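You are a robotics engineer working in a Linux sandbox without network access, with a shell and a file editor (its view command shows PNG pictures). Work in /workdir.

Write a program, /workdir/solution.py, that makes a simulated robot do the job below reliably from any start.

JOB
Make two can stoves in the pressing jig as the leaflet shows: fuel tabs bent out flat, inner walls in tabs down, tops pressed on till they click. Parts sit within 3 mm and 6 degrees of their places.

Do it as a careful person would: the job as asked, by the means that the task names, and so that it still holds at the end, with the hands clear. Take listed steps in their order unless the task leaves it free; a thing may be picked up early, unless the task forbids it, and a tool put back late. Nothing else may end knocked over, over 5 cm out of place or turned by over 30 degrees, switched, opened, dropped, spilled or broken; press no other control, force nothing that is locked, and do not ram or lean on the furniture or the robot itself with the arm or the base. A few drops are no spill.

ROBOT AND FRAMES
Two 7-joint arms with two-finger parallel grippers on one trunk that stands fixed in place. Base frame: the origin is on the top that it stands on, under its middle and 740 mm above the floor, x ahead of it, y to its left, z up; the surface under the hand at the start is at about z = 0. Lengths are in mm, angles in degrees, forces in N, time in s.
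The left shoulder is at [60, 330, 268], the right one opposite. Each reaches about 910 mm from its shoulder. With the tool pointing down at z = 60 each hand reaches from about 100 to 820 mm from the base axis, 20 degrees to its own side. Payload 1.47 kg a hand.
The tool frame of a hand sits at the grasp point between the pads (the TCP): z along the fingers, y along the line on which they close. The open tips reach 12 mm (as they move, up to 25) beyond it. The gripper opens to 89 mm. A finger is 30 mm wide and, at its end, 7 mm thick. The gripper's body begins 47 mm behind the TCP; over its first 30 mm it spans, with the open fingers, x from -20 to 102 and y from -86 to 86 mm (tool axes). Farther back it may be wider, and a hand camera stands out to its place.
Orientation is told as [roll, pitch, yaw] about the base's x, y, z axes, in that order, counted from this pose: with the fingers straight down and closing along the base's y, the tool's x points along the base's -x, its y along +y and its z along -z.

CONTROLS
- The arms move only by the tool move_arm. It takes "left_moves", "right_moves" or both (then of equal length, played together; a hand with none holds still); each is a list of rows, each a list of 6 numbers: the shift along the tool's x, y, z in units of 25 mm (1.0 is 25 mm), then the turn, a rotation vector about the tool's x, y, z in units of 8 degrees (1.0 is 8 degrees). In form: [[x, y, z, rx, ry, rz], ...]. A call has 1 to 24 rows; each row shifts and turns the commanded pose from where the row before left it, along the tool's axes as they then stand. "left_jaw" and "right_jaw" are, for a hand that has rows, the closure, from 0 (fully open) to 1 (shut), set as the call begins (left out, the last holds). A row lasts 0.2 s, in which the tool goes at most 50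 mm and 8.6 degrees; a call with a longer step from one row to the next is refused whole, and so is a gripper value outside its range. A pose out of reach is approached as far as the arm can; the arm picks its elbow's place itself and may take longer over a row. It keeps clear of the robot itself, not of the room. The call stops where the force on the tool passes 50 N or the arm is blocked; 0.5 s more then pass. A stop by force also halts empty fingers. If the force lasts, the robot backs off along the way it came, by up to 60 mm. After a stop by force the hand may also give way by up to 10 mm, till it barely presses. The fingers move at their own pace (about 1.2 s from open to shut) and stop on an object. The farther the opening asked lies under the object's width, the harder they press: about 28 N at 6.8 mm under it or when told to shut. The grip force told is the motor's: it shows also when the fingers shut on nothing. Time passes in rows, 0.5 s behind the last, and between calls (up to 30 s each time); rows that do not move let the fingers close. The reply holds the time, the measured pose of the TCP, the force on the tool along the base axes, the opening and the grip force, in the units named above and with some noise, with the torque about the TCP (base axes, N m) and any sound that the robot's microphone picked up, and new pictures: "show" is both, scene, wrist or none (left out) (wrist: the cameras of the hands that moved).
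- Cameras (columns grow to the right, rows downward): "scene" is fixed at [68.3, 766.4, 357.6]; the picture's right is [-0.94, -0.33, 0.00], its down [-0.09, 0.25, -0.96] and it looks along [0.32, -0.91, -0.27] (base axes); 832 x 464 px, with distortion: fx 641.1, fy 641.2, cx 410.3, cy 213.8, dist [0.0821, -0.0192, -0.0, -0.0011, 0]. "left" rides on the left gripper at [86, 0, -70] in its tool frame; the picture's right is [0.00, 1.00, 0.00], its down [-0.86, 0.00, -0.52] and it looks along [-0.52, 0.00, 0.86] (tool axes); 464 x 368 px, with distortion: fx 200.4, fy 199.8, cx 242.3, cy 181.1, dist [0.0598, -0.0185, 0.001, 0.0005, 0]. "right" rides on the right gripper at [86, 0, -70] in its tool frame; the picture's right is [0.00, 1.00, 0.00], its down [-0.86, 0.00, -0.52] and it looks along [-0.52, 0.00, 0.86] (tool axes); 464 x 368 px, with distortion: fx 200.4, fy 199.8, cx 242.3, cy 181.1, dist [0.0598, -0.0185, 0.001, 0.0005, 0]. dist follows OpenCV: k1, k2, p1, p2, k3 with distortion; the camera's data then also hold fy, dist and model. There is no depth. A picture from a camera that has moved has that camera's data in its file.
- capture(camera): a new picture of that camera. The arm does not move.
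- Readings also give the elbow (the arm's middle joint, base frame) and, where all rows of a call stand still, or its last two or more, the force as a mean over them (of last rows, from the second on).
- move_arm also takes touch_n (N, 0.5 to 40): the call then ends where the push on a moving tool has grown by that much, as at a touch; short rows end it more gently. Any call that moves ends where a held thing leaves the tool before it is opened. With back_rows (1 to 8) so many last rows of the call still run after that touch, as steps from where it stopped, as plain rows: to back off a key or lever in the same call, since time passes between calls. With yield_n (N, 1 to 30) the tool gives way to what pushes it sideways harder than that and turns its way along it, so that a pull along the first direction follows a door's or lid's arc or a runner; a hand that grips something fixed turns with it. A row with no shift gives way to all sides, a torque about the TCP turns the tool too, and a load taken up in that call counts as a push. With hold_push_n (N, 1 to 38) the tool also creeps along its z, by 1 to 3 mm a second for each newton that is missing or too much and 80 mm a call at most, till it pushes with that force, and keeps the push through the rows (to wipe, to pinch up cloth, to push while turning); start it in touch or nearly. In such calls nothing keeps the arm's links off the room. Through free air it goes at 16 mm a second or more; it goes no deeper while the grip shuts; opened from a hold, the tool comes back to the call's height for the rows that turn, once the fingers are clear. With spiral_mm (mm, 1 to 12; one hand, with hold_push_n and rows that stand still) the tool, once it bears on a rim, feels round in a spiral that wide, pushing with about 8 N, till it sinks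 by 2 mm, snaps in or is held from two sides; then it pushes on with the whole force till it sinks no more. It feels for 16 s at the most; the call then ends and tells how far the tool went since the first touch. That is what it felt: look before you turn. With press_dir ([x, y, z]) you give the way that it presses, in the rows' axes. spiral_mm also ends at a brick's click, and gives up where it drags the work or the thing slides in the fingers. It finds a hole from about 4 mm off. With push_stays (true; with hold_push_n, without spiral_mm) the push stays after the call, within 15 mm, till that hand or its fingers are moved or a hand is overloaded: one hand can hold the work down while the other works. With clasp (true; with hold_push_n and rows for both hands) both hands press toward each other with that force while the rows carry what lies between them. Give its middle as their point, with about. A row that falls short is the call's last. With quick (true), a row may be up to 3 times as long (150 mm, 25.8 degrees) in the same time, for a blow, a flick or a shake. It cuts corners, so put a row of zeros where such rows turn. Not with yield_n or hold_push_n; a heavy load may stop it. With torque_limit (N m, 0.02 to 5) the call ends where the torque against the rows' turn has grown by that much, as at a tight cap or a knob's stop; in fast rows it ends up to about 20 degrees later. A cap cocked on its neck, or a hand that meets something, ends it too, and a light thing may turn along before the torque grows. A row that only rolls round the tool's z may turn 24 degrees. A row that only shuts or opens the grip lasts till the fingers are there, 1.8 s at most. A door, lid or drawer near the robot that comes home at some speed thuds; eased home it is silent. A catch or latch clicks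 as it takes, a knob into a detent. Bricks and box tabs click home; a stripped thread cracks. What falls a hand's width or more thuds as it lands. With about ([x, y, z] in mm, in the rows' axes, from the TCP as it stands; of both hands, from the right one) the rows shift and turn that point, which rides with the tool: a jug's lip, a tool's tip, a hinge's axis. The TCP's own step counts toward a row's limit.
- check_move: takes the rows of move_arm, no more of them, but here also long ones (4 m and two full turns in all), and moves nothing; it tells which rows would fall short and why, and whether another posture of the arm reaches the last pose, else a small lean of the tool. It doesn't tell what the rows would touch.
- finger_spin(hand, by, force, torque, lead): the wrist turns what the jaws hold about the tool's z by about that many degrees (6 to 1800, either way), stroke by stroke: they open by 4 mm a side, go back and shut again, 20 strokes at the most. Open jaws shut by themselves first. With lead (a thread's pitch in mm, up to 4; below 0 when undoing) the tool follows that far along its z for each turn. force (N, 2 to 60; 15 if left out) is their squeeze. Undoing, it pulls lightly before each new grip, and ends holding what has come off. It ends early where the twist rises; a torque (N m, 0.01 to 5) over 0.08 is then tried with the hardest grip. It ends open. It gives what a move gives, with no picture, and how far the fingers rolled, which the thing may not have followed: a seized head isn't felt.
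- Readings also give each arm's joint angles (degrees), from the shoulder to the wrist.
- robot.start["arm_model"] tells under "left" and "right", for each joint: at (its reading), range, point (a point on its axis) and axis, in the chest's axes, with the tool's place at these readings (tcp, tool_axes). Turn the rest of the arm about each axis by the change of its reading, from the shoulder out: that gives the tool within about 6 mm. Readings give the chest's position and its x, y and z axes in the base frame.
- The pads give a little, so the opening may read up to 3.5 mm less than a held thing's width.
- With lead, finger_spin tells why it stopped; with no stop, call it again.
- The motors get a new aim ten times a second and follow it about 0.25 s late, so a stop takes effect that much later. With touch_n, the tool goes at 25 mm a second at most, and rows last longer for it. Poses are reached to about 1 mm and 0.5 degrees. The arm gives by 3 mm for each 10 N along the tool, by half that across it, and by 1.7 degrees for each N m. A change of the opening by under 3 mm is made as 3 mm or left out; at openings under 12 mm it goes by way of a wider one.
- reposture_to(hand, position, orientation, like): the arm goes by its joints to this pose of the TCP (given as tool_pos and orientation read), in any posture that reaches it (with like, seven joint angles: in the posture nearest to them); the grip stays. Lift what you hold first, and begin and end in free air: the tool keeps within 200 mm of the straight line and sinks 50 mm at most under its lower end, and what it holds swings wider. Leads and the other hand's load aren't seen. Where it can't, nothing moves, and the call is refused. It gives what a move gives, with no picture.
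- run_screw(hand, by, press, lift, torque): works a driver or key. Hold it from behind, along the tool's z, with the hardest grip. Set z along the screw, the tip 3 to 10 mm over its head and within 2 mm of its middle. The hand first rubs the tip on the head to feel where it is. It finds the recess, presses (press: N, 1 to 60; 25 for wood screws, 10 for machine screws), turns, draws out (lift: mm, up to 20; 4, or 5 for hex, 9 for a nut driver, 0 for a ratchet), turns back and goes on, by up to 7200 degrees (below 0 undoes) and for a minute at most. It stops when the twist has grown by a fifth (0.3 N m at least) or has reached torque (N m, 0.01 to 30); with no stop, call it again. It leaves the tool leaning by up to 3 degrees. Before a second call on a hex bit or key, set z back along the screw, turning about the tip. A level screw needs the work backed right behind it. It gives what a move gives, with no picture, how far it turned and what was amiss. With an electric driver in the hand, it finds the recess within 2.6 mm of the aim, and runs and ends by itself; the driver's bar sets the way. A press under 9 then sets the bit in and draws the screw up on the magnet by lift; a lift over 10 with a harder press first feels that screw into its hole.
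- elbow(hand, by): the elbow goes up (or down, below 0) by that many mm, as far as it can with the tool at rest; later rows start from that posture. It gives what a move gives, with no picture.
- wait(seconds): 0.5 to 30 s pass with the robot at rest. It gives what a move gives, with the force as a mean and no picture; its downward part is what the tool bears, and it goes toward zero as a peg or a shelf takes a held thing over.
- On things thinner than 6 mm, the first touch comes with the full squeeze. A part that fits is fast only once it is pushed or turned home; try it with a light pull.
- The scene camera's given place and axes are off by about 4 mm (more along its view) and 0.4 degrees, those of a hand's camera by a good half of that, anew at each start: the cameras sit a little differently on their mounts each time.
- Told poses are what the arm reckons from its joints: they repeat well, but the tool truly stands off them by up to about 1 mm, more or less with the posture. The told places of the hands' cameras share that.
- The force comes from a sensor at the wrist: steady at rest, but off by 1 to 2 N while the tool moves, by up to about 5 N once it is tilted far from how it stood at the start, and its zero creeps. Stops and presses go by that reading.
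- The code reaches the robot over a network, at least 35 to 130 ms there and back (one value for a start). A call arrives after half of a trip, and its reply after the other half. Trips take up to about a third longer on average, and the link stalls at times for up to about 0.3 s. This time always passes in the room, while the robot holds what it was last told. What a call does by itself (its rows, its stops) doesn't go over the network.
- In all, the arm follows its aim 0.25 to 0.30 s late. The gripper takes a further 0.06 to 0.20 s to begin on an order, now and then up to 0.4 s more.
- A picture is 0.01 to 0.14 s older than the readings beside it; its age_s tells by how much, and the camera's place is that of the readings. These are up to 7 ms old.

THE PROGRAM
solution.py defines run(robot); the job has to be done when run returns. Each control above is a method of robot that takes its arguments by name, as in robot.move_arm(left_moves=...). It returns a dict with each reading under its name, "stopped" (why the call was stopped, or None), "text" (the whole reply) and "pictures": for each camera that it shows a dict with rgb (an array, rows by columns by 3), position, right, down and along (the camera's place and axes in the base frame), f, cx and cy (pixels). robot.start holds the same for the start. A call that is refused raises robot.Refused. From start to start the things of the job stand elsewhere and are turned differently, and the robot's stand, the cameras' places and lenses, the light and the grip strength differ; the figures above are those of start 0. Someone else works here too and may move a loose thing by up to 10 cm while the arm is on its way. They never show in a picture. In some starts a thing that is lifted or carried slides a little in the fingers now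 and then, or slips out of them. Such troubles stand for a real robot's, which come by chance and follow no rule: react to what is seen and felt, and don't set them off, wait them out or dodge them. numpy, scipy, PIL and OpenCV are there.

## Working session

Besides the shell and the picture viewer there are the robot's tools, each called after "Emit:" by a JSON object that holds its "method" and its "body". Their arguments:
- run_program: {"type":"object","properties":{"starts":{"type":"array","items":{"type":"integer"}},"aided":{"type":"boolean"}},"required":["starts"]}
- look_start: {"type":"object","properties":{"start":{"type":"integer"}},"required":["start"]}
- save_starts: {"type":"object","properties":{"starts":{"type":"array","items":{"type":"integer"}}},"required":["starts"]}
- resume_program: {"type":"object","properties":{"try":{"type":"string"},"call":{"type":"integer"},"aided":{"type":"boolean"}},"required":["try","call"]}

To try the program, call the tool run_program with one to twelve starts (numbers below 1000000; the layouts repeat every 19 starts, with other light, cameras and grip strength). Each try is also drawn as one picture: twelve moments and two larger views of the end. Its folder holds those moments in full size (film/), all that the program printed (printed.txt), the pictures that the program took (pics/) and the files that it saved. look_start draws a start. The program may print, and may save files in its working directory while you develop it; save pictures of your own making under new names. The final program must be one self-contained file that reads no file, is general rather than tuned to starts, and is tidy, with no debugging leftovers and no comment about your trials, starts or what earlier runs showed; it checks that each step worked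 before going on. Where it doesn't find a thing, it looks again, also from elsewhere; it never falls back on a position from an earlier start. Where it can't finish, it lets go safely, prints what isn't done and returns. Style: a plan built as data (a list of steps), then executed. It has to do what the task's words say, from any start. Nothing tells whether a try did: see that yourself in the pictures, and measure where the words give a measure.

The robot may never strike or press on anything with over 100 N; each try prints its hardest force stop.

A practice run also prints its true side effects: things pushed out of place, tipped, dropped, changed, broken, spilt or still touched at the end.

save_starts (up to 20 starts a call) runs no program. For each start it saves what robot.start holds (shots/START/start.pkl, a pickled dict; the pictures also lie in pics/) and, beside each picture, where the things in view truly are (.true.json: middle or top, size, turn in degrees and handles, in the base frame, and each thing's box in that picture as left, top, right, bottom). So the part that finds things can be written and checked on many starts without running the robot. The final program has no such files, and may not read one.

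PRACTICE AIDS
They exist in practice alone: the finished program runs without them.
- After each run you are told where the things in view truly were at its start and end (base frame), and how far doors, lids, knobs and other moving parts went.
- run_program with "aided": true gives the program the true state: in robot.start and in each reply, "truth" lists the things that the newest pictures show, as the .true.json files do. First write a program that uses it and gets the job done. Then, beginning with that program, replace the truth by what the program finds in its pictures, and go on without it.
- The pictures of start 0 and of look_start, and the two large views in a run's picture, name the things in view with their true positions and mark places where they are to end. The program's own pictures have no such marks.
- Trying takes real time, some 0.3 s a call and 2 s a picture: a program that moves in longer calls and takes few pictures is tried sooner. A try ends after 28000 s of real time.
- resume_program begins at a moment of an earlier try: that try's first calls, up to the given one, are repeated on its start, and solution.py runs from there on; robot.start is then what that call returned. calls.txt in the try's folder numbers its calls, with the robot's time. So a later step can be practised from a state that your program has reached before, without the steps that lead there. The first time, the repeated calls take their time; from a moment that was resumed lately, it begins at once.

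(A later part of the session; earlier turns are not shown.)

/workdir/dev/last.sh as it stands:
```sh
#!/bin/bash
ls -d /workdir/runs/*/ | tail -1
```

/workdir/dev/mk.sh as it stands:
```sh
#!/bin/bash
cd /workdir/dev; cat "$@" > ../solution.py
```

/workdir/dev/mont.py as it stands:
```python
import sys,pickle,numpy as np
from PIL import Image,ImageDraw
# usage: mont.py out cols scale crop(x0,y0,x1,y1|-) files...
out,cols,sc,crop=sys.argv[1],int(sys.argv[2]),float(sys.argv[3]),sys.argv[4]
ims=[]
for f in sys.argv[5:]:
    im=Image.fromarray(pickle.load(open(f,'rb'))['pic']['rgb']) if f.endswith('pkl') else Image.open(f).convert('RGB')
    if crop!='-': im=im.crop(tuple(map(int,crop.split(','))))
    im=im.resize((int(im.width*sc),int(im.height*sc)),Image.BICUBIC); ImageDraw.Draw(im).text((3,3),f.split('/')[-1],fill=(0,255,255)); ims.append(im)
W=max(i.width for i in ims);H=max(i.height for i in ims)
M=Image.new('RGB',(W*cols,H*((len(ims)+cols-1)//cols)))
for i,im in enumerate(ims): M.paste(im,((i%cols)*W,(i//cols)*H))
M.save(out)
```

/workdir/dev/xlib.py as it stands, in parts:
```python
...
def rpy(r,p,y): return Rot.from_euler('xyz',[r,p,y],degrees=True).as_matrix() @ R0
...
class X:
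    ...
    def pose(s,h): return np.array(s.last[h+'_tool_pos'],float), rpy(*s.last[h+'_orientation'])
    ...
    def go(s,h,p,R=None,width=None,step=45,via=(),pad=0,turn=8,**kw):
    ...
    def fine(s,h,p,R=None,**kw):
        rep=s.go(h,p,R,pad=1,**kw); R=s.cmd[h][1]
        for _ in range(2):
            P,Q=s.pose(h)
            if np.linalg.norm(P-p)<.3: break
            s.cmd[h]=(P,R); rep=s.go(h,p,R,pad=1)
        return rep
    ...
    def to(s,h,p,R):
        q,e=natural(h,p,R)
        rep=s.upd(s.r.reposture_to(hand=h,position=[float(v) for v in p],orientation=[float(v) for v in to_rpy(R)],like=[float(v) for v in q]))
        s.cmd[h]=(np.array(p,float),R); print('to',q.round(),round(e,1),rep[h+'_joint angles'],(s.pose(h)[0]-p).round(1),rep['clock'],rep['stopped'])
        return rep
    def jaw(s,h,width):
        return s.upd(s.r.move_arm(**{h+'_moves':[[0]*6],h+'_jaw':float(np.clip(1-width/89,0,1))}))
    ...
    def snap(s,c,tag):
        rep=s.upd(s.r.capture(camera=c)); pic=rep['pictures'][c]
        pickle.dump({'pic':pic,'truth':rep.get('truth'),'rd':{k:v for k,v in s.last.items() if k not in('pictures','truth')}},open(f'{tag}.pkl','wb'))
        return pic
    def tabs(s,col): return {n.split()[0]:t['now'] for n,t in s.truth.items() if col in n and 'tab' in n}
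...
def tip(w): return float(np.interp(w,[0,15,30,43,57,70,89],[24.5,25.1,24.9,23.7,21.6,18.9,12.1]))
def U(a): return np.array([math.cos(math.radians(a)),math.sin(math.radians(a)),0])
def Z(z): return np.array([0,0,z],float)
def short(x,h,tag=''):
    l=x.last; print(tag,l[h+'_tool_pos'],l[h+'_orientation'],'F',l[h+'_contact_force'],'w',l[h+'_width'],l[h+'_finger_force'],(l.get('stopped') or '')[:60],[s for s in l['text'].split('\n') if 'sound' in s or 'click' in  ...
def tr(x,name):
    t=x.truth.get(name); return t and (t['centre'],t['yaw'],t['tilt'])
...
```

```bash
cd /workdir; d=$(dev/last.sh); cat $d/printed.txt | cut -c1-150
```

```text
(([338.0, -102.0, 57.0], -4.0, 180), {'one': 25.0})
 [400.0, -91.6, 150.6] [4.7, 2.0, 2.7] F [0.0, 0.2, 0.0] w 65.5 0.1  []
to [ 57.  13.  -0. 114.   0.  53.  62.] 0.0 [57.1, 13.3, 0.1, 113.8, 0.0, 53.1, 61.9] [ 0.5 -0.2  0. ] 43.3 None
 [338.3, -102.5, 73.4] [0.0, 0.0, -175.4] F [0.1, -0.2, 0.5] w 42.5 27.9  []
(([338.0, -103.0, 57.0], -4.0, 180), {'one': 25.0, 'three': 25.0, 'two': 25.0})
-- two 90 28
to [ 76.   4.   0. 130. -39.  46.  14.] 0.0 [71.8, 3.7, 4.6, 130.0, -39.5, 46.5, 14.2] [ 0.2 -0.5  0.2] 52.2 None
(([256.0, -104.0, 50.0], -98.0, 152), {'one': 25.0, 'three': 25.0, 'two': 25.0})
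 [247.8, -104.8, 64.2] [-28.1, 0.0, 90.0] F [0.0, 0.0, 0.2] w 42.5 27.9  []
0 cmd 3 0 at [ 3.  -0.1  1.2] H 0.2 F 2.4 25.0
1 cmd 3.3 -1.5 at [ 2.4 -0.5  0.8] H 1.1 F 5.9 
2 cmd 3.3 -2.6 at [ 2.4 -0.6  0.7] H 2.2 F 7.1 25.0
3 cmd 2.8 -3.2 at [ 2.4 -0.8  0.5] H 2.6 F 8.6 
4 cmd 2.1 -3.4 at [ 2.3 -0.9  0.4] H 0.5 F 8.0 25.0
5 cmd 2.4 -3.7 at [ 2.2 -0.9  0.3] H 0.6 F 7.9 
6 cmd 2.5 -4.1 at [ 2.  -0.9  0. ] H 2.0 F 9.9 25.0
7 cmd 2.1 -3.8 at [ 2. -1.  0.] H 0.6 F 8.1 25.0
8 cmd 2.3 -4.1 at [ 1.9 -1.   0. ] H 0.7 F 8.0 25.0
9 cmd 2.4 -4.5 at [ 1.8 -1.1 -0.2] H 2.1 F 10.0 25.0
10 cmd 2.0 -4.1 at [ 1.8 -1.2 -0.1] H 1.8 F 8.6 25.0
11 cmd 1.7 -4.2 at [ 1.8 -1.2 -0.2] H 1.8 F 8.1 25.0
12 cmd 1.4 -4.5 at [ 1.6 -1.4 -0.4] H 1.0 F 9.9 25.0
13 cmd 1.4 -4.2 at [ 1.4 -1.5 -0.5] H 1.0 F 9.8 25.0
14 cmd 1.4 -4.0 at [ 1.1 -1.6 -0.9] H 1.3 F 7.6 25.0
15 cmd 1.2 -4.4 at [ 1.  -0.6 -3.8] H 0.9 F 3.0 37.2
16 cmd 1.3 -5.9 at [ 1.  -0.6 -4.8] H 1.4 F 3.5 46.5
17 cmd 1.1 -7.4 at [ 1.  -0.5 -6.4] H 0.8 F 4.0 46.5
18 cmd 1.2 -8.9 at [ 1.  -1.4 -7.1] H 1.7 F 5.9 46.5
19 cmd 0.9 -10.4 at [ 0.3 -0.8 -9.6] H 1.6 F 4.3 46.5
(([253.0, -104.0, 135.0], -97.0, 151), {'one': 25.0, 'three': 25.0, 'two': 46.5})
 [245.1, -104.6, 149.3] [-28.1, 0.0, 90.0] F [0.0, -0.4, 0.2] w 42.5 27.7  []
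to [  39.   -9.    0.  140.    0.   49. -111.] 0.0 [39.3, -8.9, -0.6, 140.3, 0.0, 48.5, -111.1] [-0.2  0.2  0.1] 87.4 None
 [365.2, 84.9, 43.1] [-0.1, 0.1, 30.1] F [0.1, -0.3, 0.4] w 42.5 27.7 stopped in row 4 (left hand): the force on the tool changed  []
(([366.0, 86.0, 27.0], -158.0, 180), {'one': 25.0, 'three': 25.0, 'two': 102.0})
to [ 39.  -9.   0. 140.   0.  49.   9.] 0.0 [34.8, -8.8, 3.7, 140.2, 0.8, 48.6, 8.6] [0.2 0.  0.5] 97.2 None
 [365.8, 85.9, 43.8] [0.0, 0.0, 150.6] F [0.0, -0.2, 0.4] w 42.5 28.3  []
(([366.0, 86.0, 27.0], -158.0, 180), {'one': 25.0, 'three': 25.0, 'two': 102.0})
-- one 90 28
to [ 76.   4.   0. 130. -39.  46.  14.] 0.0 [63.1, 3.8, 13.5, 130.0, -39.8, 46.9, 14.3] [-0.4 -0.3  0.1] 106.7 None
(([255.0, -105.0, 49.0], 138.0, 152), {'one': 25.0, 'three': 25.0, 'two': 102.0})
 [246.5, -104.5, 64.2] [-27.8, -0.1, 90.0] F [-0.1, -0.3, 0.4] w 42.5 27.7  []
0 cmd 2 0 at [ 1.6 -0.2  1. ] H 0.2 F 2.2 25.0
1 cmd 2.3 -1.5 at [ 1.5 -0.3  0.8] H 2.3 F 6.4 
2 cmd 1.8 -3.0 at [ 1.4 -0.6  0.4] H 1.6 F 8.1 25.0
3 cmd 1.5 -4.0 at [ 1.3 -0.7  0.2] H 1.2 F 9.6 
4 cmd 1.4 -4.5 at [ 1.3 -0.8  0.1] H 1.2 F 9.5 25.0
5 cmd 1.3 -5.0 at [ 1.2 -0.9  0. ] H 1.2 F 9.9 
6 cmd 1.3 -5.4 at [ 1.  -1.3 -0.4] H 1.6 F 11.6 25.0
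7 cmd 1.0 -5.2 at [ 0.9 -1.4 -0.5] H 1.6 F 11.4 25.0
8 cmd 0.8 -5.1 at [ 0.7  0.2 -5.3] H 0.2 F 1.1 62.7
9 cmd 1.1 -6.6 at [ 0.6 -0.3 -5.6] H 0.1 F 2.2 62.7
10 cmd 1.4 -8.1 at [ 1.2 -0.9 -6.7] H 1.1 F 4.4 73.8
11 cmd 1.4 -9.6 at [ 0.6 -1.  -7.8] H 1.2 F 3.8 90.1
12 cmd 1.3 -11.1 at [ 0.2 -1.2 -9.7] H 1.8 F 2.9 102.0
(([254.0, -105.0, 135.0], 138.0, 151), {'one': 102.0, 'three': 25.0, 'two': 102.0})
 [246.0, -104.7, 149.3] [-27.9, 0.0, 90.1] F [0.1, -0.1, 0.1] w 42.5 27.9  []
to [  39.   -9.    0.  140.    0.   49. -111.] 0.0 [40.2, -8.8, -1.5, 140.4, -0.3, 48.4, -111.1] [-0.4  0.2 -0.6] 132.6 None
 [365.1, 85.1, 43.8] [0.0, 0.0, 29.9] F [-0.1, -0.1, 0.7] w 42.5 27.9 stopped in row 4 (left hand): the force on the tool changed  []
(([365.0, 85.0, 27.0], 81.0, 180), {'one': 102.0, 'three': 25.0, 'two': 102.0})
to [ 39.  -9.   0. 140.   0.  49.   8.] 0.0 [35.7, -8.8, 3.0, 140.3, 0.4, 48.5, 8.1] [ 0.3  0.4 -0.5] 142.2 None
 [365.1, 84.9, 43.5] [-0.1, 0.0, 149.6] F [-0.1, -0.2, 0.5] w 42.5 28.2  []
(([365.0, 85.0, 27.0], 81.0, 180), {'one': 102.0, 'three': 25.0, 'two': 102.0})
-- three 90 24
to [ 75.   3.   0. 130. -33.  46.   8.] 0.0 [61.2, 3.5, 13.8, 129.3, -34.3, 46.2, 8.8] [-0.4 -0.1 -0.1] 151.2 None
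(([256.0, -104.0, 52.0], 24.0, 156), {'one': 102.0, 'three': 25.0, 'two': 102.0})
 [248.7, -104.6, 66.9] [-24.0, -0.1, 90.2] F [-0.2, -0.1, 0.2] w 42.5 28.0  []
0 cmd 3 0 at [ 2.8 -0.1  1. ] H 0.6 F 1.7 25.0
1 cmd 3.1 -1.5 at [ 2.7 -0.1  0.9] H 2.3 F 4.7 
2 cmd 2.6 -3.0 at [ 2.6 -0.3  0.7] H 1.4 F 6.3 25.0
3 cmd 2.5 -3.9 at [ 2.3 -0.8  0.2] H 1.8 F 8.0 
4 cmd 2.1 -4.3 at [ 2.2 -0.9  0.2] H 1.1 F 7.7 25.0
5 cmd 2.1 -4.7 at [ 2.1 -1.   0. ] H 1.5 F 9.3 
6 cmd 1.9 -4.6 at [ 2.1 -1.1 -0.1] H 1.5 F 9.2 25.0
7 cmd 1.7 -4.6 at [ 2.  -1.2 -0.1] H 1.5 F 9.1 25.0
8 cmd 1.5 -4.5 at [ 2.  -1.2 -0.1] H 1.1 F 7.8 25.0
9 cmd 1.5 -5.0 at [ 1.9 -1.3 -0.2] H 1.6 F 9.4 25.0
10 cmd 1.3 -4.8 at [ 2.2 -1.3 -0.3] H 1.6 F 9.3 25.0
11 cmd 1.0 -4.7 at [ 0.8 -0.8 -2.8] H 0.6 F 4.1 30.8
12 cmd 1.2 -6.2 at [ 0.9 -1.1 -3.2] H 0.2 F 5.0 34.0
13 cmd 1.5 -7.6 at [ 1.7 -0.8 -5.1] H 0.9 F 4.5 54.1
14 cmd 1.6 -9.1 at [ 1.7 -1.3 -6.3] H 0.2 F 5.7 54.1
15 cmd 1.9 -10.3 at [ 1.8 -1.7 -6.8] H 1.5 F 7.3 54.1
16 cmd 1.7 -10.9 at [ 1.7 -1.8 -6.8] H 1.4 F 7.2 54.1
17 cmd 1.5 -11.5 at [ 0.8 -1.7 -8. ] H 0.7 F 7.8 54.1
18 cmd 1.6 -11.9 at [  0.7   0.2 -12.5] H 2.3 F 2.2 54.1
(([253.0, -104.0, 137.0], 24.0, 155), {'one': 102.0, 'three': 54.1, 'two': 102.0})
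 [246.5, -104.7, 152.0] [-24.0, 0.0, 90.1] F [-0.3, -0.2, 0.1] w 42.5 28.0  []
to [  39.   -9.    0.  140.    0.   49. -111.] 0.0 [41.6, -8.8, -2.8, 140.3, -0.5, 48.4, -110.6] [ 0.1 -0.2  0.1] 184.6 None
 [364.7, 85.0, 43.5] [-0.1, 0.0, 30.2] F [-0.3, -0.1, 0.4] w 42.5 27.7 stopped in row 4 (left hand): the force on the tool changed  []
(([365.0, 85.0, 27.0], -38.0, 180), {'one': 102.0, 'three': 102.0, 'two': 102.0})
......................................................................................................................................................
```

```bash
cd /workdir/dev
cat > e14.py <<'E'
def run(robot):
    x=X(robot); h='left'; N='yellow inner wall'
    def T(N=N):
        x.snap(h,'t'); return tr(x,N),x.tabs('yellow')
    J=np.array([335,-105,0.]); g=11+tip(43)
    x.snap(h,'d0'); print(T()); short(x,h)
    S=J+[30,190,0]; base=39
    for k,(name,rel,al,push,ov) in enumerate([('two',0,28,9,3),('one',120,28,9,3),('three',240,28,9,3)]):
        c=np.array(x.truth[N]['centre'])*[1,1,0]
        a=x.truth[N]['yaw']+98.6+rel; yaw=(a+90)%360
        x.to(h,c+Z(150),rpy(0,0,yaw)); x.fine(h,c+Z(base+g),step=10); x.jaw(h,20); short(x,h); print(T())
        x.go(h,c+Z(150))
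        V=J+[-55,0,0]; d=0
        y=90; print('--',name,y,al)
        def P(e,z,al):
            Q=Rot.from_rotvec(np.cross(Z(1),U(d))*np.radians(-al)).as_matrix()
            return V+U(d)*e+Z(39+z)+Q@(-U(d)*21.4+Z(g)), Q@rpy(0,0,y)
        x.to(h,*P(ov,90,al)); x.go(h,*P(ov,5,al),step=12,pad=3)
        f0=np.array(x.last[h+'_contact_force']); e=ov; z=0; p0=P(0,0,al)[0]; top=None; last=None; Ht=1
        for j in range(32):
            rep=x.go(h,*P(e,z,al),step=2,pad=2); p=x.pose(h)[0]-p0; f=np.array(rep[h+'_mean force'])-f0; H=-f@U(d); F=f[2]
            print(j,'cmd',round(e,1),round(z,1),'at',p.round(1),'H',round(H,1),'F',round(F,1))
            if top is None and last is not None and last[1]>5 and p[2]<last[0]-1.5: top=last[0]
            if top is not None and p[2]<top-4.8: break
            last=(p[2],F); Ht=1 if top is not None else .2
            z-=np.clip((push-F)/2.3*.8,-1,1.5 if top is None else .8); e-=np.clip((H-Ht)/1.5*.6,-.7,.7)
        e0=p@U(d)
        x.go(h,*P(e-1,12,al),step=5); x.go(h,*P(e0+6,12,0)); x.go(h,*P(e0+6,3,0),step=5,pad=3); f0=np.array(x.last[h+'_contact_force'])
        x.go(h,*P(e0+6,-4,0),step=.6,touch_n=1.5); p0=P(0,0,0)[0]; z0=(x.pose(h)[0]-p0)[2]; print('rim',z0)
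        x.go(h,*P(e0+6,z0+2,0),step=5); x.go(h,*P(e0-1.7,z0+2,0),step=5); e=e0-1.7; z=z0-2
        for j in range(16):
            rep=x.go(h,*P(e,z,0),step=2,pad=2); p=x.pose(h)[0]-p0; f=np.array(rep[h+'_mean force'])-f0; H=-f@U(d); F=f[2]
            print(j,'cmd',round(e,1),round(z-z0,1),'at',(p-[e0,0,z0]).round(1),'H',round(H,1),'F',round(F,1),T()[1].get(name) if F>2 else '')
            if F>6+k or p[2]<z0-6.5: break
            z-=.7
        x.go(h,*P(e,20,0),step=10); x.go(h,*P(e,90,0))
        base=9; x.to(h,S+Z(150),rpy(0,0,30)); x.go(h,S+Z(base+g+4),step=10); x.go(h,S+Z(base+g-6),step=2,touch_n=1.5); short(x,h); x.jaw(h,62); x.go(h,S+Z(130)); print(T())
    print('.'*1500)
E
./mk.sh model.py xlib.py e14.py
```

```text
(no output)
```

Emit:
{"method": "resume_program", "body": {"try": "runs/011_start1", "call": 33, "aided": true}}

```text
start 1: the program ran to its end; ended at 257 s after 183 calls; force stops 0; side effects: none; picture: runs/020_start1/film.png
truly, at the start (base frame, mm): green can bottom middle [441.0, -251.0, 23.0], turned -166.0 degrees; green inner wall middle [265.0, 85.0, 27.0], turned 90.0 degrees; yellow can bottom middle [439.0, -84.0, 23.0], turned -2.0 degrees; yellow inner wall middle [265.0, -295.0, 27.0], turned 90.0 degrees; green can top middle [345.0, 169.0, 27.0], turned 165.0 degrees; yellow can top middle [335.0, -405.0, 27.0], turned -90.0 degrees; three dot green fuel tab middle [257.0, 105.0, 42.0], turned to 25.0 degrees (shut 0.0, open 90.0); one dot green fuel tab middle [251.0, 68.0, 42.0], turned to 25.0 degrees (shut 0.0, open 90.0); one dot yellow fuel tab middle [252.0, -312.0, 42.0], turned to 25.0 degrees (shut 0.0, open 90.0); pressing jig middle [335.0, -105.0, 24.0], turned -90.0 degrees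; stove leaflet middle [611.0, -79.0, 133.0], turned -91.0 degrees; stove making board middle [335.0, -105.0, 15.0], turned -90.0 degrees
truly, at the end (base frame, mm): green can bottom middle [441.0, -251.0, 23.0], turned -166.0 degrees; green inner wall middle [265.0, 85.0, 27.0], turned 90.0 degrees; yellow can bottom middle [439.0, -84.0, 23.0], turned -2.0 degrees; yellow inner wall middle [366.0, 85.0, 27.0], turned -38.0 degrees; green can top middle [345.0, 169.0, 27.0], turned 165.0 degrees; yellow can top middle [335.0, -405.0, 27.0], turned -90.0 degrees; one dot yellow fuel tab middle [342.0, 85.0, 15.0], turned to 94.4 degrees (shut 0.0, open 90.0); three dot yellow fuel tab middle [378.0, 65.0, 15.0], turned to 92.4 degrees (shut 0.0, open 90.0); two dot green fuel tab middle [287.0, 82.0, 42.0], turned to 25.0 degrees (shut 0.0, open 90.0); three dot green fuel tab middle [257.0, 105.0, 42.0], turned to 25.0 degrees (shut 0.0, open 90.0); one dot green fuel tab middle [251.0, 68.0, 42.0], turned to 25.0 degrees (shut 0.0, open 90.0); pressing jig middle [336.0, -106.0, 24.0], turned -90.0 degrees; stove making board middle [335.0, -105.0, 15.0], turned -90.0 degrees; stove leaflet middle [611.0, -79.0, 133.0], turned -91.0 degrees; checked dish towel middle [636.0, 352.0, 24.0], its own corners [[645.0, 220.0, 1.0], [587.0, 319.0, 1.0], [707.0, 468.0, 1.0], [688.0, 312.0, 14.0]], 19% lying open; green camp t-shirt middle [596.0, -535.0, 35.0], its own corners (two of the hem, then the upper outer ends) [[677.0, -539.0, 2.0], [601.0, -558.0, 1.0], [580.0, -436.0, 1.0], [657.0, -608.0, 3.0]], the middle of its top edge [504.0, -482.0, 2.0], 17% lying open
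truly, parts that move: three dot green fuel tab turns from 0 (shut) to 90 (open) degrees: 25 at the start, 25 to 25 on the way, 25 at the end; one dot green fuel tab turns from 0 (shut) to 90 (open) degrees: 25 at the start, 25 to 25 on the way, 25 at the end; one dot yellow fuel tab turns from 0 (shut) to 90 (open) degrees: 25 at the start, 25 to 94.4 on the way, 94.4 at the end; two dot green fuel tab turns from 0 (shut) to 90 (open) degrees: 25 at the start, 25 to 25 on the way, 25 at the end; three dot yellow fuel tab turns from 0 (shut) to 90 (open) degrees: 25 at the start, 25 to 92.4 on the way, 92.4 at the end; two dot yellow fuel tab turns from 0 (shut) to 90 (open) degrees: 25 at the start, 25 to 93.7 on the way, 93.7 at the end
3. ] H -0.2 F 1.0 
3 cmd -1.0 -4.1 at [-1.3 -0.6 -3.1] H -0.1 F 2.0 
4 cmd -1.0 -4.8 at [-1.4 -0.5 -3.2] H -0.1 F 2.4 60.2
5 cmd -1.0 -5.5 at [-1.1 -1.  -3.3] H 0.1 F 4.1 60.2
6 cmd -1.0 -6.2 at [-1.  -0.6 -3.9] H 0.1 F 4.5 60.2
7 cmd -1.0 -6.9 at [-0.6 -0.8 -4.9] H 0.2 F 4.2 60.2
8 cmd -1.0 -7.6 at [-0.6 -0.8 -4.9] H -0.3 F 3.9 60.2
9 cmd -1.0 -8.3 at [-0.9 -0.2 -5.9] H -0.1 F 4.5 60.2
10 cmd -1.0 -9.0 at [-0.7 -0.1 -5.9] H -0.4 F 4.5 60.2
11 cmd -1.0 -9.7 at [-1.  -0.6 -6.3] H -0.4 F 5.6 60.2
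12 cmd -1.0 -10.4 at [-0.7 -1.  -6.4] H 0.6 F 7.3 60.2
13 cmd -1.0 -11.1 at [-0.7 -1.1 -6.4] H 0.5 F 7.2 60.2
14 cmd -1.0 -11.8 at [-0.5 -1.7 -6.6] H 1.2 F 9.0 60.2
to [  39.   -9.    0.  140.    0.   49. -111.] 0.0 [37.7, -8.8, 1.1, 140.3, 0.1, 48.6, -111.4] [0.  0.5 0.2] 250.6 None
 [365.1, 84.8, 44.0] [0.1, -0.1, 30.0] F [-0.4, -0.2, 0.5] w 42.5 28.1 stopped in row 4 (left hand): the force on the tool changed  []
(([366.0, 85.0, 27.0], -38.0, 180), {'one': 94.4, 'three': 92.4, 'two': 93.7})
............................................................................................................................................................................................................................................................................................................................................................................................................................................................................................................................................................................................................................................................................................................................................................................................................................................................................................................................................................................................................................................................................................................................................................................................................................................................................................................................................................................................................................................................................................................................................................
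```

```bash
cd /workdir; d=$(dev/last.sh); cat $d/printed.txt | grep -v '^to' | cut -c1-110; tail -1 $d/calls.txt
```

```text
(([338.0, -102.0, 57.0], -4.0, 180), {'one': 25.0})
 [400.0, -91.6, 150.6] [4.7, 2.0, 2.7] F [0.0, 0.2, 0.0] w 65.5 0.1  []
 [338.3, -102.5, 73.4] [0.0, 0.0, -175.4] F [0.1, -0.2, 0.5] w 42.5 27.9  []
(([338.0, -103.0, 57.0], -4.0, 180), {'one': 25.0, 'three': 25.0, 'two': 25.0})
-- two 90 28
0 cmd 3 0 at [2.8 0.  1.3] H 0.7 F 3.0
1 cmd 2.8 -1.5 at [ 2.7 -0.3  1.1] H 1.5 F 6.1
2 cmd 2.3 -2.5 at [ 2.2 -0.8  0.4] H 0.9 F 5.8
3 cmd 2.0 -3.6 at [ 2.1 -0.9  0.3] H 1.0 F 7.3
4 cmd 1.7 -4.2 at [ 2.  -1.1  0. ] H 1.3 F 9.1
5 cmd 1.3 -4.2 at [ 2.  -1.2  0. ] H 1.2 F 9.0
6 cmd 0.9 -4.2 at [ 1.  -1.5 -0.7] H 0.2 F 7.4
7 cmd 0.9 -4.7 at [ 0.9 -1.5 -0.7] H 0.3 F 7.3
8 cmd 0.8 -5.3 at [-0.2 -0.6 -4.1] H 0.5 F 4.1
9 cmd 1.0 -6.1 at [ 0.6 -0.7 -5.4] H 0.5 F 3.1
10 cmd 1.2 -6.9 at [ 0.6 -0.6 -5.5] H 0.5 F 3.1
11 cmd 1.5 -7.7 at [ 0.8 -1.1 -6.5] H 1.8 F 4.2
rim -0.7000000000000028
0 cmd -0.9 -2.0 at [-2.5  0.2 -2.5] H -0.1 F 0.0 
1 cmd -0.9 -2.7 at [-2.4  0.1 -2.4] H -0.1 F 0.1 
2 cmd -0.9 -3.4 at [-2.3 -0.1 -3.5] H -0.1 F 0.1 
3 cmd -0.9 -4.1 at [-2.3  0.1 -4. ] H -0.1 F 1.1 
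4 cmd -0.9 -4.8 at [-2.3  0.1 -4.2] H -0.1 F 2.2 66.4
5 cmd -0.9 -5.5 at [-2.2  0.  -4.2] H -0.1 F 2.9 66.4
6 cmd -0.9 -6.2 at [-2.  -0.6 -4.9] H 0.0 F 3.5 66.4
7 cmd -0.9 -6.9 at [-2.3  0.  -5.6] H -0.2 F 3.4 66.4
8 cmd -0.9 -7.6 at [-1.9 -0.2 -6.3] H -0.2 F 3.5 66.4
9 cmd -0.9 -8.3 at [-1.8 -0.1 -6.4] H -0.3 F 4.1 66.4
10 cmd -0.9 -9.0 at [-1.7  0.  -6.4] H -0.3 F 4.2 66.4
11 cmd -0.9 -9.7 at [-2.  -1.1 -6.9] H 0.3 F 6.1 66.4
 [365.0, 85.0, 43.2] [0.0, 0.0, 30.2] F [0.1, -0.1, 0.6] w 42.5 28.2 stopped in row 4 (left hand): the force o
(([366.0, 86.0, 27.0], -158.0, 180), {'one': 25.0, 'three': 25.0, 'two': 93.7})
 [365.9, 86.2, 44.3] [0.0, 0.0, 150.6] F [0.0, 0.0, 0.6] w 42.5 28.1  []
(([366.0, 86.0, 27.0], -158.0, 180), {'one': 25.0, 'three': 25.0, 'two': 93.7})
-- one 90 28
0 cmd 3 0 at [ 2.8 -0.2  2.2] H 1.4 F 5.8
1 cmd 2.5 -1.1 at [ 2.7 -0.5  2.1] H 1.4 F 6.1
2 cmd 2.0 -2.1 at [ 2.1 -0.7  1.5] H 0.7 F 6.8
3 cmd 1.8 -2.9 at [ 2.  -0.8  1.3] H 1.2 F 8.9
4 cmd 1.4 -3.0 at [ 2.  -0.9  1.2] H 1.2 F 8.7
5 cmd 1.0 -3.1 at [ 1.2 -1.5  0.5] H 0.8 F 8.4
6 cmd 0.7 -3.3 at [ 1.2 -1.6  0.4] H 0.8 F 8.2
7 cmd 0.5 -3.6 at [ 1.1 -1.7  0.4] H 0.8 F 8.1
8 cmd 0.3 -3.9 at [ 1.  -1.7  0.3] H 0.5 F 8.4
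9 cmd 0.2 -4.1 at [ 0.8 -1.7  0.2] H 0.7 F 8.2
10 cmd -0.0 -4.4 at [ 0.7 -1.8  0.1] H 0.6 F 8.2
11 cmd -0.2 -4.7 at [ 0.3 -1.9  0.2] H 0.5 F 8.3
12 cmd -0.3 -4.9 at [-0.8 -0.4 -5. ] H 0.9 F 8.4
rim 0.29999999999999716
0 cmd -2.5 -2.0 at [-1.7 -0.4 -2.6] H -0.0 F -0.1 
1 cmd -2.5 -2.7 at [-1.6 -0.5 -2.5] H -0.0 F -0.1 
2 cmd -2.5 -3.4 at [-1.9 -0.4 -3.2] H 0.0 F 0.7 
3 cmd -2.5 -4.1 at [-1.8 -0.5 -3.5] H 0.1 F 1.8 
4 cmd -2.5 -4.8 at [-1.8 -0.4 -3.5] H 0.0 F 2.2 57.9
5 cmd -2.5 -5.5 at [-1.7 -0.8 -4.5] H 0.2 F 3.0 66.4
6 cmd -2.5 -6.2 at [-1.7 -0.3 -5.5] H 0.1 F 2.8 76.0
7 cmd -2.5 -6.9 at [-1.6 -0.3 -6.3] H 0.1 F 2.8 88.3
8 cmd -2.5 -7.6 at [-1.5 -0.3 -6.3] H -0.0 F 2.7 88.3
9 cmd -2.5 -8.3 at [-1.7 -0.9 -7. ] H 0.4 F 3.7 94.3
 [365.2, 84.8, 41.8] [0.1, 0.0, 30.0] F [-0.2, -0.1, 0.5] w 42.5 28.6 stopped in row 5 (left hand): the force 
(([365.0, 85.0, 27.0], 81.0, 180), {'one': 94.4, 'three': 25.0, 'two': 93.7})
 [364.9, 84.4, 44.1] [0.1, 0.1, 149.5] F [-0.4, -0.1, 0.5] w 42.5 27.9  []
(([365.0, 85.0, 27.0], 81.0, 180), {'one': 94.4, 'three': 25.0, 'two': 93.7})
-- three 90 28
0 cmd 3 0 at [ 2.9 -0.8  2. ] H 0.8 F 2.9
1 cmd 2.8 -1.5 at [ 2.8 -0.9  1.8] H 0.3 F 5.1
2 cmd 2.7 -2.8 at [ 2.4 -1.1  1.4] H 1.0 F 8.4
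3 cmd 2.4 -3.0 at [ 2.3 -1.2  1.4] H 1.1 F 8.5
4 cmd 2.1 -3.2 at [ 2.2 -1.3  1.3] H 1.1 F 8.3
5 cmd 1.7 -3.5 at [ 2.1 -1.4  1.3] H 1.2 F 8.2
6 cmd 1.3 -3.8 at [ 2.  -1.5  1.2] H 0.2 F 8.6
7 cmd 1.3 -3.9 at [ 2.  -1.5  1.2] H 0.3 F 8.5
8 cmd 1.3 -4.1 at [ 1.9 -1.5  1.1] H 0.3 F 8.5
9 cmd 1.2 -4.2 at [ 2.  -1.6  0.7] H 0.2 F 8.7
10 cmd 1.2 -4.3 at [ 1.9 -1.6  0.7] H 0.3 F 8.6
11 cmd 1.2 -4.5 at [ 1.8 -1.7  0.6] H 0.3 F 8.7
12 cmd 1.1 -4.6 at [ 1.8 -1.7  0.6] H 0.4 F 8.6
13 cmd 1.1 -4.7 at [ 1.4 -1.9  0.3] H 0.5 F 9.5
14 cmd 0.9 -4.5 at [ 1.4 -1.9  0.3] H 0.5 F 8.7
15 cmd 0.8 -4.6 at [ 1.3 -1.9  0.3] H 0.5 F 8.6
16 cmd 0.7 -4.8 at [ 1.2 -2.   0.2] H 0.3 F 8.7
17 cmd 0.7 -4.9 at [ 1.1 -2.   0.2] H 0.4 F 8.7
18 cmd 0.6 -5.0 at [ 1.  -2.1  0.1] H 0.4 F 8.6
19 cmd 0.5 -5.1 at [ 1.  -2.1  0.1] H 0.5 F 8.5
20 cmd 0.4 -5.3 at [ 0.5 -2.4 -0.4] H 0.8 F 10.4
21 cmd 0.2 -4.8 at [ 0.3 -0.7 -4.3] H 0.2 F 3.1
22 cmd 0.5 -5.6 at [ 1.  -1.1 -4.7] H 0.7 F 4.0
23 cmd 0.6 -6.4 at [ 0.8 -1.1 -4.8] H 0.0 F 4.3
24 cmd 1.0 -7.2 at [ 0.7 -0.8 -5.4] H 0.9 F 4.9
rim -0.29999999999999716
0 cmd -1.0 -2.0 at [-1.4 -0.2 -1.7] H -0.3 F -0.1 
1 cmd -1.0 -2.7 at [-1.4 -0.2 -2.6] H -0.2 F -0.1 
2 cmd -1.0 -3.4 at [-1.4 -0.5 -3. ] H -0.2 F 1.0 
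3 cmd -1.0 -4.1 at [-1.3 -0.6 -3.1] H -0.1 F 2.0 
4 cmd -1.0 -4.8 at [-1.4 -0.5 -3.2] H -0.1 F 2.4 60.2
5 cmd -1.0 -5.5 at [-1.1 -1.  -3.3] H 0.1 F 4.1 60.2
6 cmd -1.0 -6.2 at [-1.  -0.6 -3.9] H 0.1 F 4.5 60.2
7 cmd -1.0 -6.9 at [-0.6 -0.8 -4.9] H 0.2 F 4.2 60.2
8 cmd -1.0 -7.6 at [-0.6 -0.8 -4.9] H -0.3 F 3.9 60.2
9 cmd -1.0 -8.3 at [-0.9 -0.2 -5.9] H -0.1 F 4.5 60.2
10 cmd -1.0 -9.0 at [-0.7 -0.1 -5.9] H -0.4 F 4.5 60.2
11 cmd -1.0 -9.7 at [-1.  -0.6 -6.3] H -0.4 F 5.6 60.2
12 cmd -1.0 -10.4 at [-0.7 -1.  -6.4] H 0.6 F 7.3 60.2
13 cmd -1.0 -11.1 at [-0.7 -1.1 -6.4] H 0.5 F 7.2 60.2
14 cmd -1.0 -11.8 at [-0.5 -1.7 -6.6] H 1.2 F 9.0 60.2
 [365.1, 84.8, 44.0] [0.1, -0.1, 30.0] F [-0.4, -0.2, 0.5] w 42.5 28.1 stopped in row 4 (left hand): the force
(([366.0, 85.0, 27.0], -38.0, 180), {'one': 94.4, 'three': 92.4, 'two': 93.7})
..............................................................................................................
216 257.1 s capture
```

```bash
cd /workdir/dev
cat > e15.py <<'E'
def run(robot):
    x=X(robot); N='yellow inner wall'; B='yellow can bottom'; TP='yellow can top'
    def T(h,*ns):
        x.snap(h,'t'); return [tr(x,n) for n in ns]
    def C(n): return np.array(x.truth[n]['centre'])*[1,1,0]
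    x.to('left',np.array([365,200,250.]),rpy(0,0,0)); h='right'
    x.to(h,np.array([439,-84,150.]),rpy(0,0,0)); print(T(h,B,'pressing jig')); b=C(B); W=C('pressing jig')+[0,-65,0]
    x.jaw(h,74); x.fine(h,b+Z(9+14+tip(60)),step=12); x.jaw(h,45); short(x,h); x.go(h,b+Z(110)); x.go(h,W+Z(110)); x.fine(h,W+Z(43+14+tip(60)),step=12)
    x.go(h,W+Z(25+14+tip(60)),step=2,touch_n=3); short(x,h); x.jaw(h,74); x.go(h,W+Z(160)); print(T(h,B)); W=C(B)
    x.go(h,W+[70,0,130]); x.snap(h,'b0')
    x.to(h,np.array([335,-405,170.]),rpy(0,0,-20)); print(T(h,TP))
    h='left'; x.to(h,np.array([366,85,150.]),rpy(0,0,0)); print(T(h,N)); c=C(N); x.jaw(h,56)
    g=27+tip(43); x.fine(h,c+Z(9+g),step=12); x.jaw(h,25); short(x,h); x.go(h,c+Z(150)); x.to(h,W+Z(150),rpy(0,0,0)); x.fine(h,W+Z(60+g),step=12); x.snap(h,'w0'); print(T(h,N,B))
    x.go(h,W+Z(27+g),step=1.5,touch_n=1.5); short(x,h); print('rim z',x.pose(h)[0][2]-g,T(h,N,B),x.tabs('yellow')); x.snap(h,'w1')
    x.jaw(h,56); x.go(h,W+Z(150)); print(T(h,N,B),x.tabs('yellow')); x.go(h,W+[80,0,130]); x.snap(h,'w2'); print(x.truth[N])
    x.to(h,np.array([365,200,250.]),rpy(0,0,0))
    h='right'; t=C(TP); g=13+tip(57); x.fine(h,t+Z(9+g),step=12); x.jaw(h,40); short(x,h); x.go(h,t+Z(150)); x.to(h,W+Z(160),rpy(0,0,0)); x.fine(h,W+Z(74+g),step=12); x.snap(h,'t0'); print(T(h,TP,B))
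    x.go(h,W+Z(41+g),step=1.5,touch_n=3); short(x,h); print('foot z',x.pose(h)[0][2]-g,T(h,TP,B,N)); x.snap(h,'t1')
    x.jaw(h,74); x.go(h,W+Z(150)); print(T(h,TP,B,N)); x.jaw(h,20); x.snap(h,'t2')
    print('.'*1500)
E
./mk.sh model.py xlib.py e15.py
```

```text
(no output)
```

Emit:
{"method": "resume_program", "body": {"try": "runs/020_start1", "call": 216, "aided": true}}

```text
start 1: the program ran to its end; ended at 327 s after 59 calls; force stops 0; side effects: none; picture: runs/021_start1/film.png
truly, at the start (base frame, mm): green can bottom middle [441.0, -251.0, 23.0], turned -166.0 degrees; green inner wall middle [265.0, 85.0, 27.0], turned 90.0 degrees; yellow can bottom middle [439.0, -84.0, 23.0], turned -2.0 degrees; yellow inner wall middle [265.0, -295.0, 27.0], turned 90.0 degrees; green can top middle [345.0, 169.0, 27.0], turned 165.0 degrees; yellow can top middle [335.0, -405.0, 27.0], turned -90.0 degrees; three dot green fuel tab middle [257.0, 105.0, 42.0], turned to 25.0 degrees (shut 0.0, open 90.0); one dot green fuel tab middle [251.0, 68.0, 42.0], turned to 25.0 degrees (shut 0.0, open 90.0); one dot yellow fuel tab middle [252.0, -312.0, 42.0], turned to 25.0 degrees (shut 0.0, open 90.0); pressing jig middle [335.0, -105.0, 24.0], turned -90.0 degrees; stove leaflet middle [611.0, -79.0, 133.0], turned -91.0 degrees; stove making board middle [335.0, -105.0, 15.0], turned -90.0 degrees
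truly, at the end (base frame, mm): green can bottom middle [441.0, -251.0, 23.0], turned -166.0 degrees; green inner wall middle [265.0, 85.0, 27.0], turned 90.0 degrees; yellow can bottom middle [336.0, -171.0, 43.0], turned -3.0 degrees; yellow inner wall middle [336.0, -171.0, 48.0], turned -37.0 degrees; green can top middle [345.0, 169.0, 27.0], turned 165.0 degrees; yellow can top middle [336.0, -171.0, 58.0], turned -71.0 degrees; one dot yellow fuel tab middle [313.0, -171.0, 36.0], turned to 94.2 degrees (shut 0.0, open 90.0); three dot yellow fuel tab middle [348.0, -191.0, 36.0], turned to 91.3 degrees (shut 0.0, open 90.0); two dot yellow fuel tab middle [348.0, -150.0, 36.0], turned to 91.1 degrees (shut 0.0, open 90.0); pressing jig middle [336.0, -106.0, 24.0], turned -90.0 degrees; stove making board middle [335.0, -105.0, 15.0], turned -90.0 degrees; stove leaflet middle [611.0, -79.0, 133.0], turned -91.0 degrees; checked dish towel middle [636.0, 352.0, 24.0], its own corners [[645.0, 220.0, 1.0], [587.0, 319.0, 1.0], [707.0, 468.0, 1.0], [688.0, 312.0, 14.0]], 19% lying open
truly, parts that move: three dot green fuel tab turns from 0 (shut) to 90 (open) degrees: 25 at the start, 25 to 25 on the way, 25 at the end; one dot green fuel tab turns from 0 (shut) to 90 (open) degrees: 25 at the start, 25 to 25 on the way, 25 at the end; one dot yellow fuel tab turns from 0 (shut) to 90 (open) degrees: 25 at the start, 25 to 94.2 on the way, 94.2 at the end; two dot green fuel tab turns from 0 (shut) to 90 (open) degrees: 25 at the start, 25 to 25 on the way, 25 at the end; three dot yellow fuel tab turns from 0 (shut) to 90 (open) degrees: 91.3 at the start, 91.3 to 91.3 on the way, 91.3 at the end; two dot yellow fuel tab turns from 0 (shut) to 90 (open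) degrees: 91.1 at the start, 91.1 to 91.1 on the way, 91.1 at the end
, 49.0], -38.0, 177), ([336.0, -171.0, 44.0], -3.0, 3)] {'one': 94.2, 'three': 91.3}
{'name': 'yellow inner wall', 'centre': [336.0, -171.0, 49.0], 'size': [43.0, 43.0, 36.0], 'yaw': -38.0, 'tilt': 177, 'foot_top_z': [30.0, 69.0]}
to [  23.  -28.   -0.  140.    0.   68. -157.] 0.0 [24.3, -28.1, -1.2, 139.8, -0.4, 68.2, -156.6] [0.1 0.2 0.4] 305.1 None
 [335.1, -404.9, 43.6] [0.0, -0.1, -19.9] F [0.3, 0.3, 0.8] w 56.9 28.0  []
to [  30.  -25.   -0.  153.    0.   52. -150.] 0.0 [30.5, -24.7, -0.8, 152.6, -0.3, 52.2, -150.0] [ 0.2 -0.8 -0.1] 313.1 None
[([337.0, -171.0, 92.0], -70.0, 0), ([336.0, -171.0, 44.0], -3.0, 3)]
 [336.4, -171.0, 79.6] [0.0, 0.2, 0.0] F [-0.3, 0.0, 0.0] w 56.9 28.4 stopped in row 21 (right hand): the force on the tool change []
foot z 44.99999999999999 [([336.0, -171.0, 63.0], -70.0, 0), ([336.0, -171.0, 44.0], -3.0, 2), ([337.0, -171.0, 50.0], -38.0, 178)]
[([336.0, -171.0, 58.0], -71.0, 0), ([336.0, -171.0, 43.0], -3.0, 0), ([336.0, -171.0, 48.0], -37.0, 180)]
..................................................................................................................................................................................................................................................................................................................................................................................................................................................................................................................................................................................................................................................................................................................................................................................................................................................................................................................................................................................................................................................................................................................................................................................................................................................................................................................................................................................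..........................................................................................................................................................................
```

```bash
cd /workdir; d=$(dev/last.sh); cat $d/printed.txt | grep -v '^to' | cut -c1-220; tail -1 $d/calls.txt; python3 dev/mont.py pics/t.png 4 1 - $d/{b0,w0,w1,w2,t0,t1,t2}.pkl
```

```text
[([439.0, -84.0, 23.0], -2.0, 0), ([336.0, -106.0, 24.0], -90.0, 0)]
 [438.4, -83.7, 43.8] [0.0, 0.1, 0.0] F [0.3, -0.1, 0.1] w 59.6 28.2  []
 [336.3, -170.9, 67.0] [0.0, 0.1, 0.0] F [0.2, -0.2, -0.1] w 59.6 27.7 stopped in row 7 (right hand): the force on the tool changed []
[([336.0, -171.0, 44.0], -3.0, 3)]
[([335.0, -405.0, 27.0], -90.0, 0)]
[([366.0, 86.0, 27.0], -38.0, 180)]
 [365.8, 85.9, 59.6] [0.1, 0.0, -0.2] F [-0.6, -0.1, 0.6] w 42.5 28.3  []
[([336.0, -171.0, 78.0], -38.0, 180), ([336.0, -171.0, 44.0], -3.0, 3)]
 [336.5, -171.0, 82.8] [0.0, -0.1, -0.2] F [-0.5, -0.4, 0.7] w 42.5 28.1 stopped in row 21 (left hand): the force on the tool changed []
rim z 32.099999999999994 [([337.0, -171.0, 50.0], -38.0, 180), ([336.0, -171.0, 44.0], -3.0, 3)] {'one': 94.2, 'three': 91.3}
[([336.0, -171.0, 49.0], -38.0, 177), ([336.0, -171.0, 44.0], -3.0, 3)] {'one': 94.2, 'three': 91.3}
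{'name': 'yellow inner wall', 'centre': [336.0, -171.0, 49.0], 'size': [43.0, 43.0, 36.0], 'yaw': -38.0, 'tilt': 177, 'foot_top_z': [30.0, 69.0]}
 [335.1, -404.9, 43.6] [0.0, -0.1, -19.9] F [0.3, 0.3, 0.8] w 56.9 28.0  []
[([337.0, -171.0, 92.0], -70.0, 0), ([336.0, -171.0, 44.0], -3.0, 3)]
 [336.4, -171.0, 79.6] [0.0, 0.2, 0.0] F [-0.3, 0.0, 0.0] w 56.9 28.4 stopped in row 21 (right hand): the force on the tool change []
foot z 44.99999999999999 [([336.0, -171.0, 63.0], -70.0, 0), ([336.0, -171.0, 44.0], -3.0, 2), ([337.0, -171.0, 50.0], -38.0, 178)]
[([336.0, -171.0, 58.0], -71.0, 0), ([336.0, -171.0, 43.0], -3.0, 0), ([336.0, -171.0, 48.0], -37.0, 180)]
............................................................................................................................................................................................................................
275 326.9 s capture
```

View /workdir/pics/t.png

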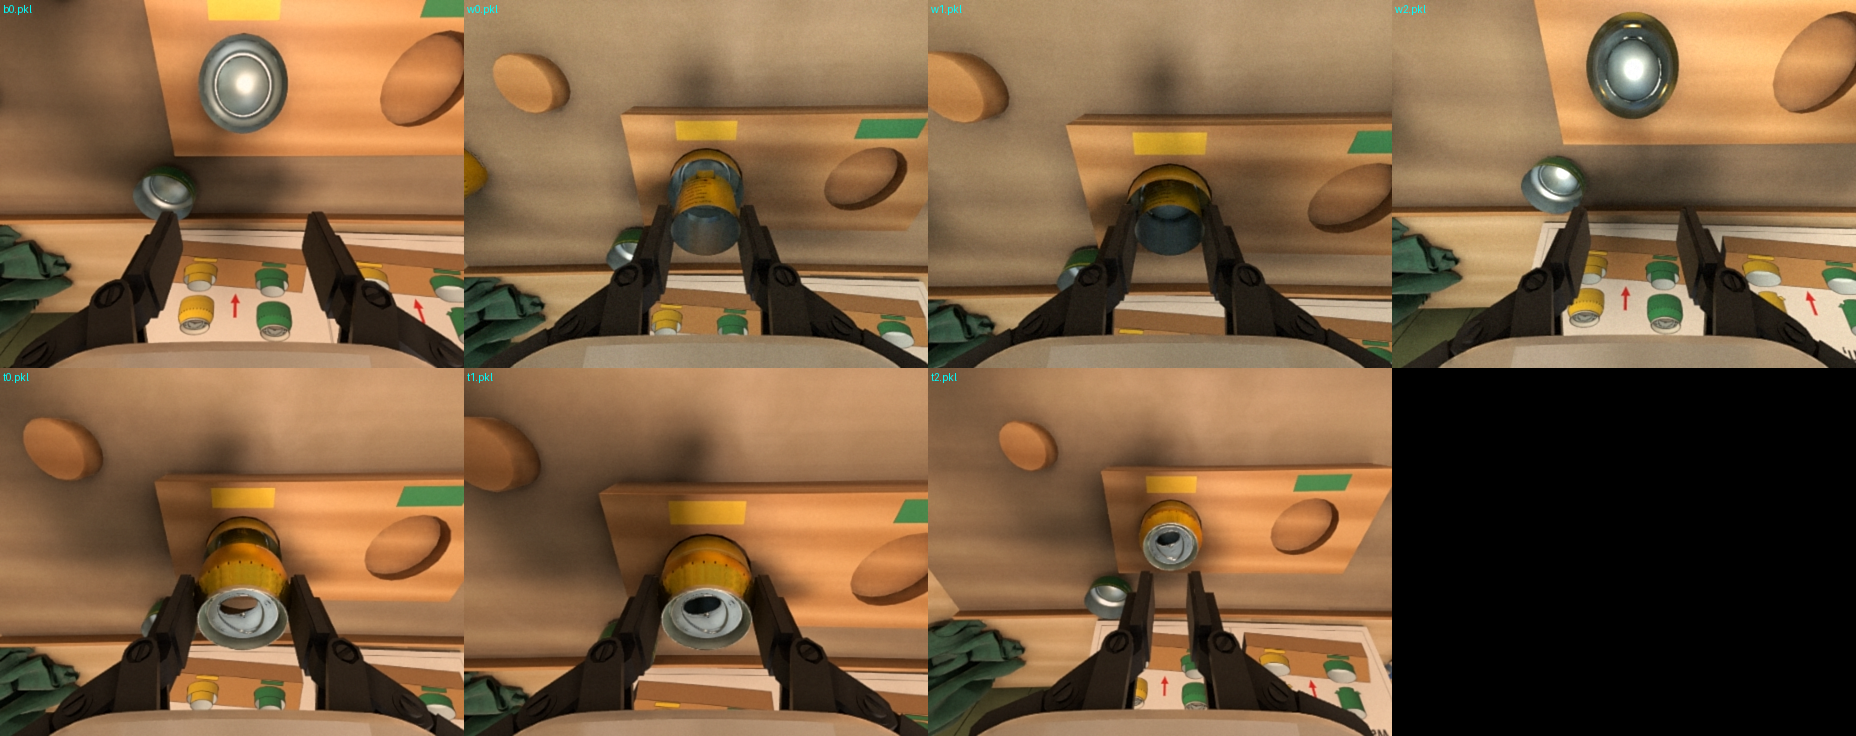

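```bash
cd /workdir/dev
cat > e16.py <<'E'
def run(robot):
    x=X(robot); N='yellow inner wall'; B='yellow can bottom'; TP='yellow can top'; h='right'
    def T(h,*ns):
        x.snap(h,'t'); return [tr(x,n) for n in ns]
    W=np.array([336,-171,0.]); x.jaw(h,33); g=tip(33)
    x.fine(h,W+Z(80+g),step=12); x.go(h,W+Z(65+g),step=1.5,touch_n=2); z0=x.pose(h)[0][2]; print(z0-g,T(h,TP))
    for k in range(1,12):
        rep=x.go(h,W+Z(z0-2*k),step=1,pad=2); print(k,(x.pose(h)[0]-W-Z(g)).round(1),rep[h+'_contact_force'],rep[h+'_width'],[(a,b) for a,b in rep.items() if 'sound' in a or 'heard' in a],T(h,TP,B))
        if k==1 or 'click' in rep['text']: print(rep['text'][-400:])
        if rep[h+'_contact_force'][2]>40 or rep['stopped']: break
    x.go(h,W+Z(150)); print(T(h,TP,B,N),x.tabs('yellow'))
    print('.'*1500)
E
./mk.sh model.py xlib.py e16.py
```

```text
(no output)
```

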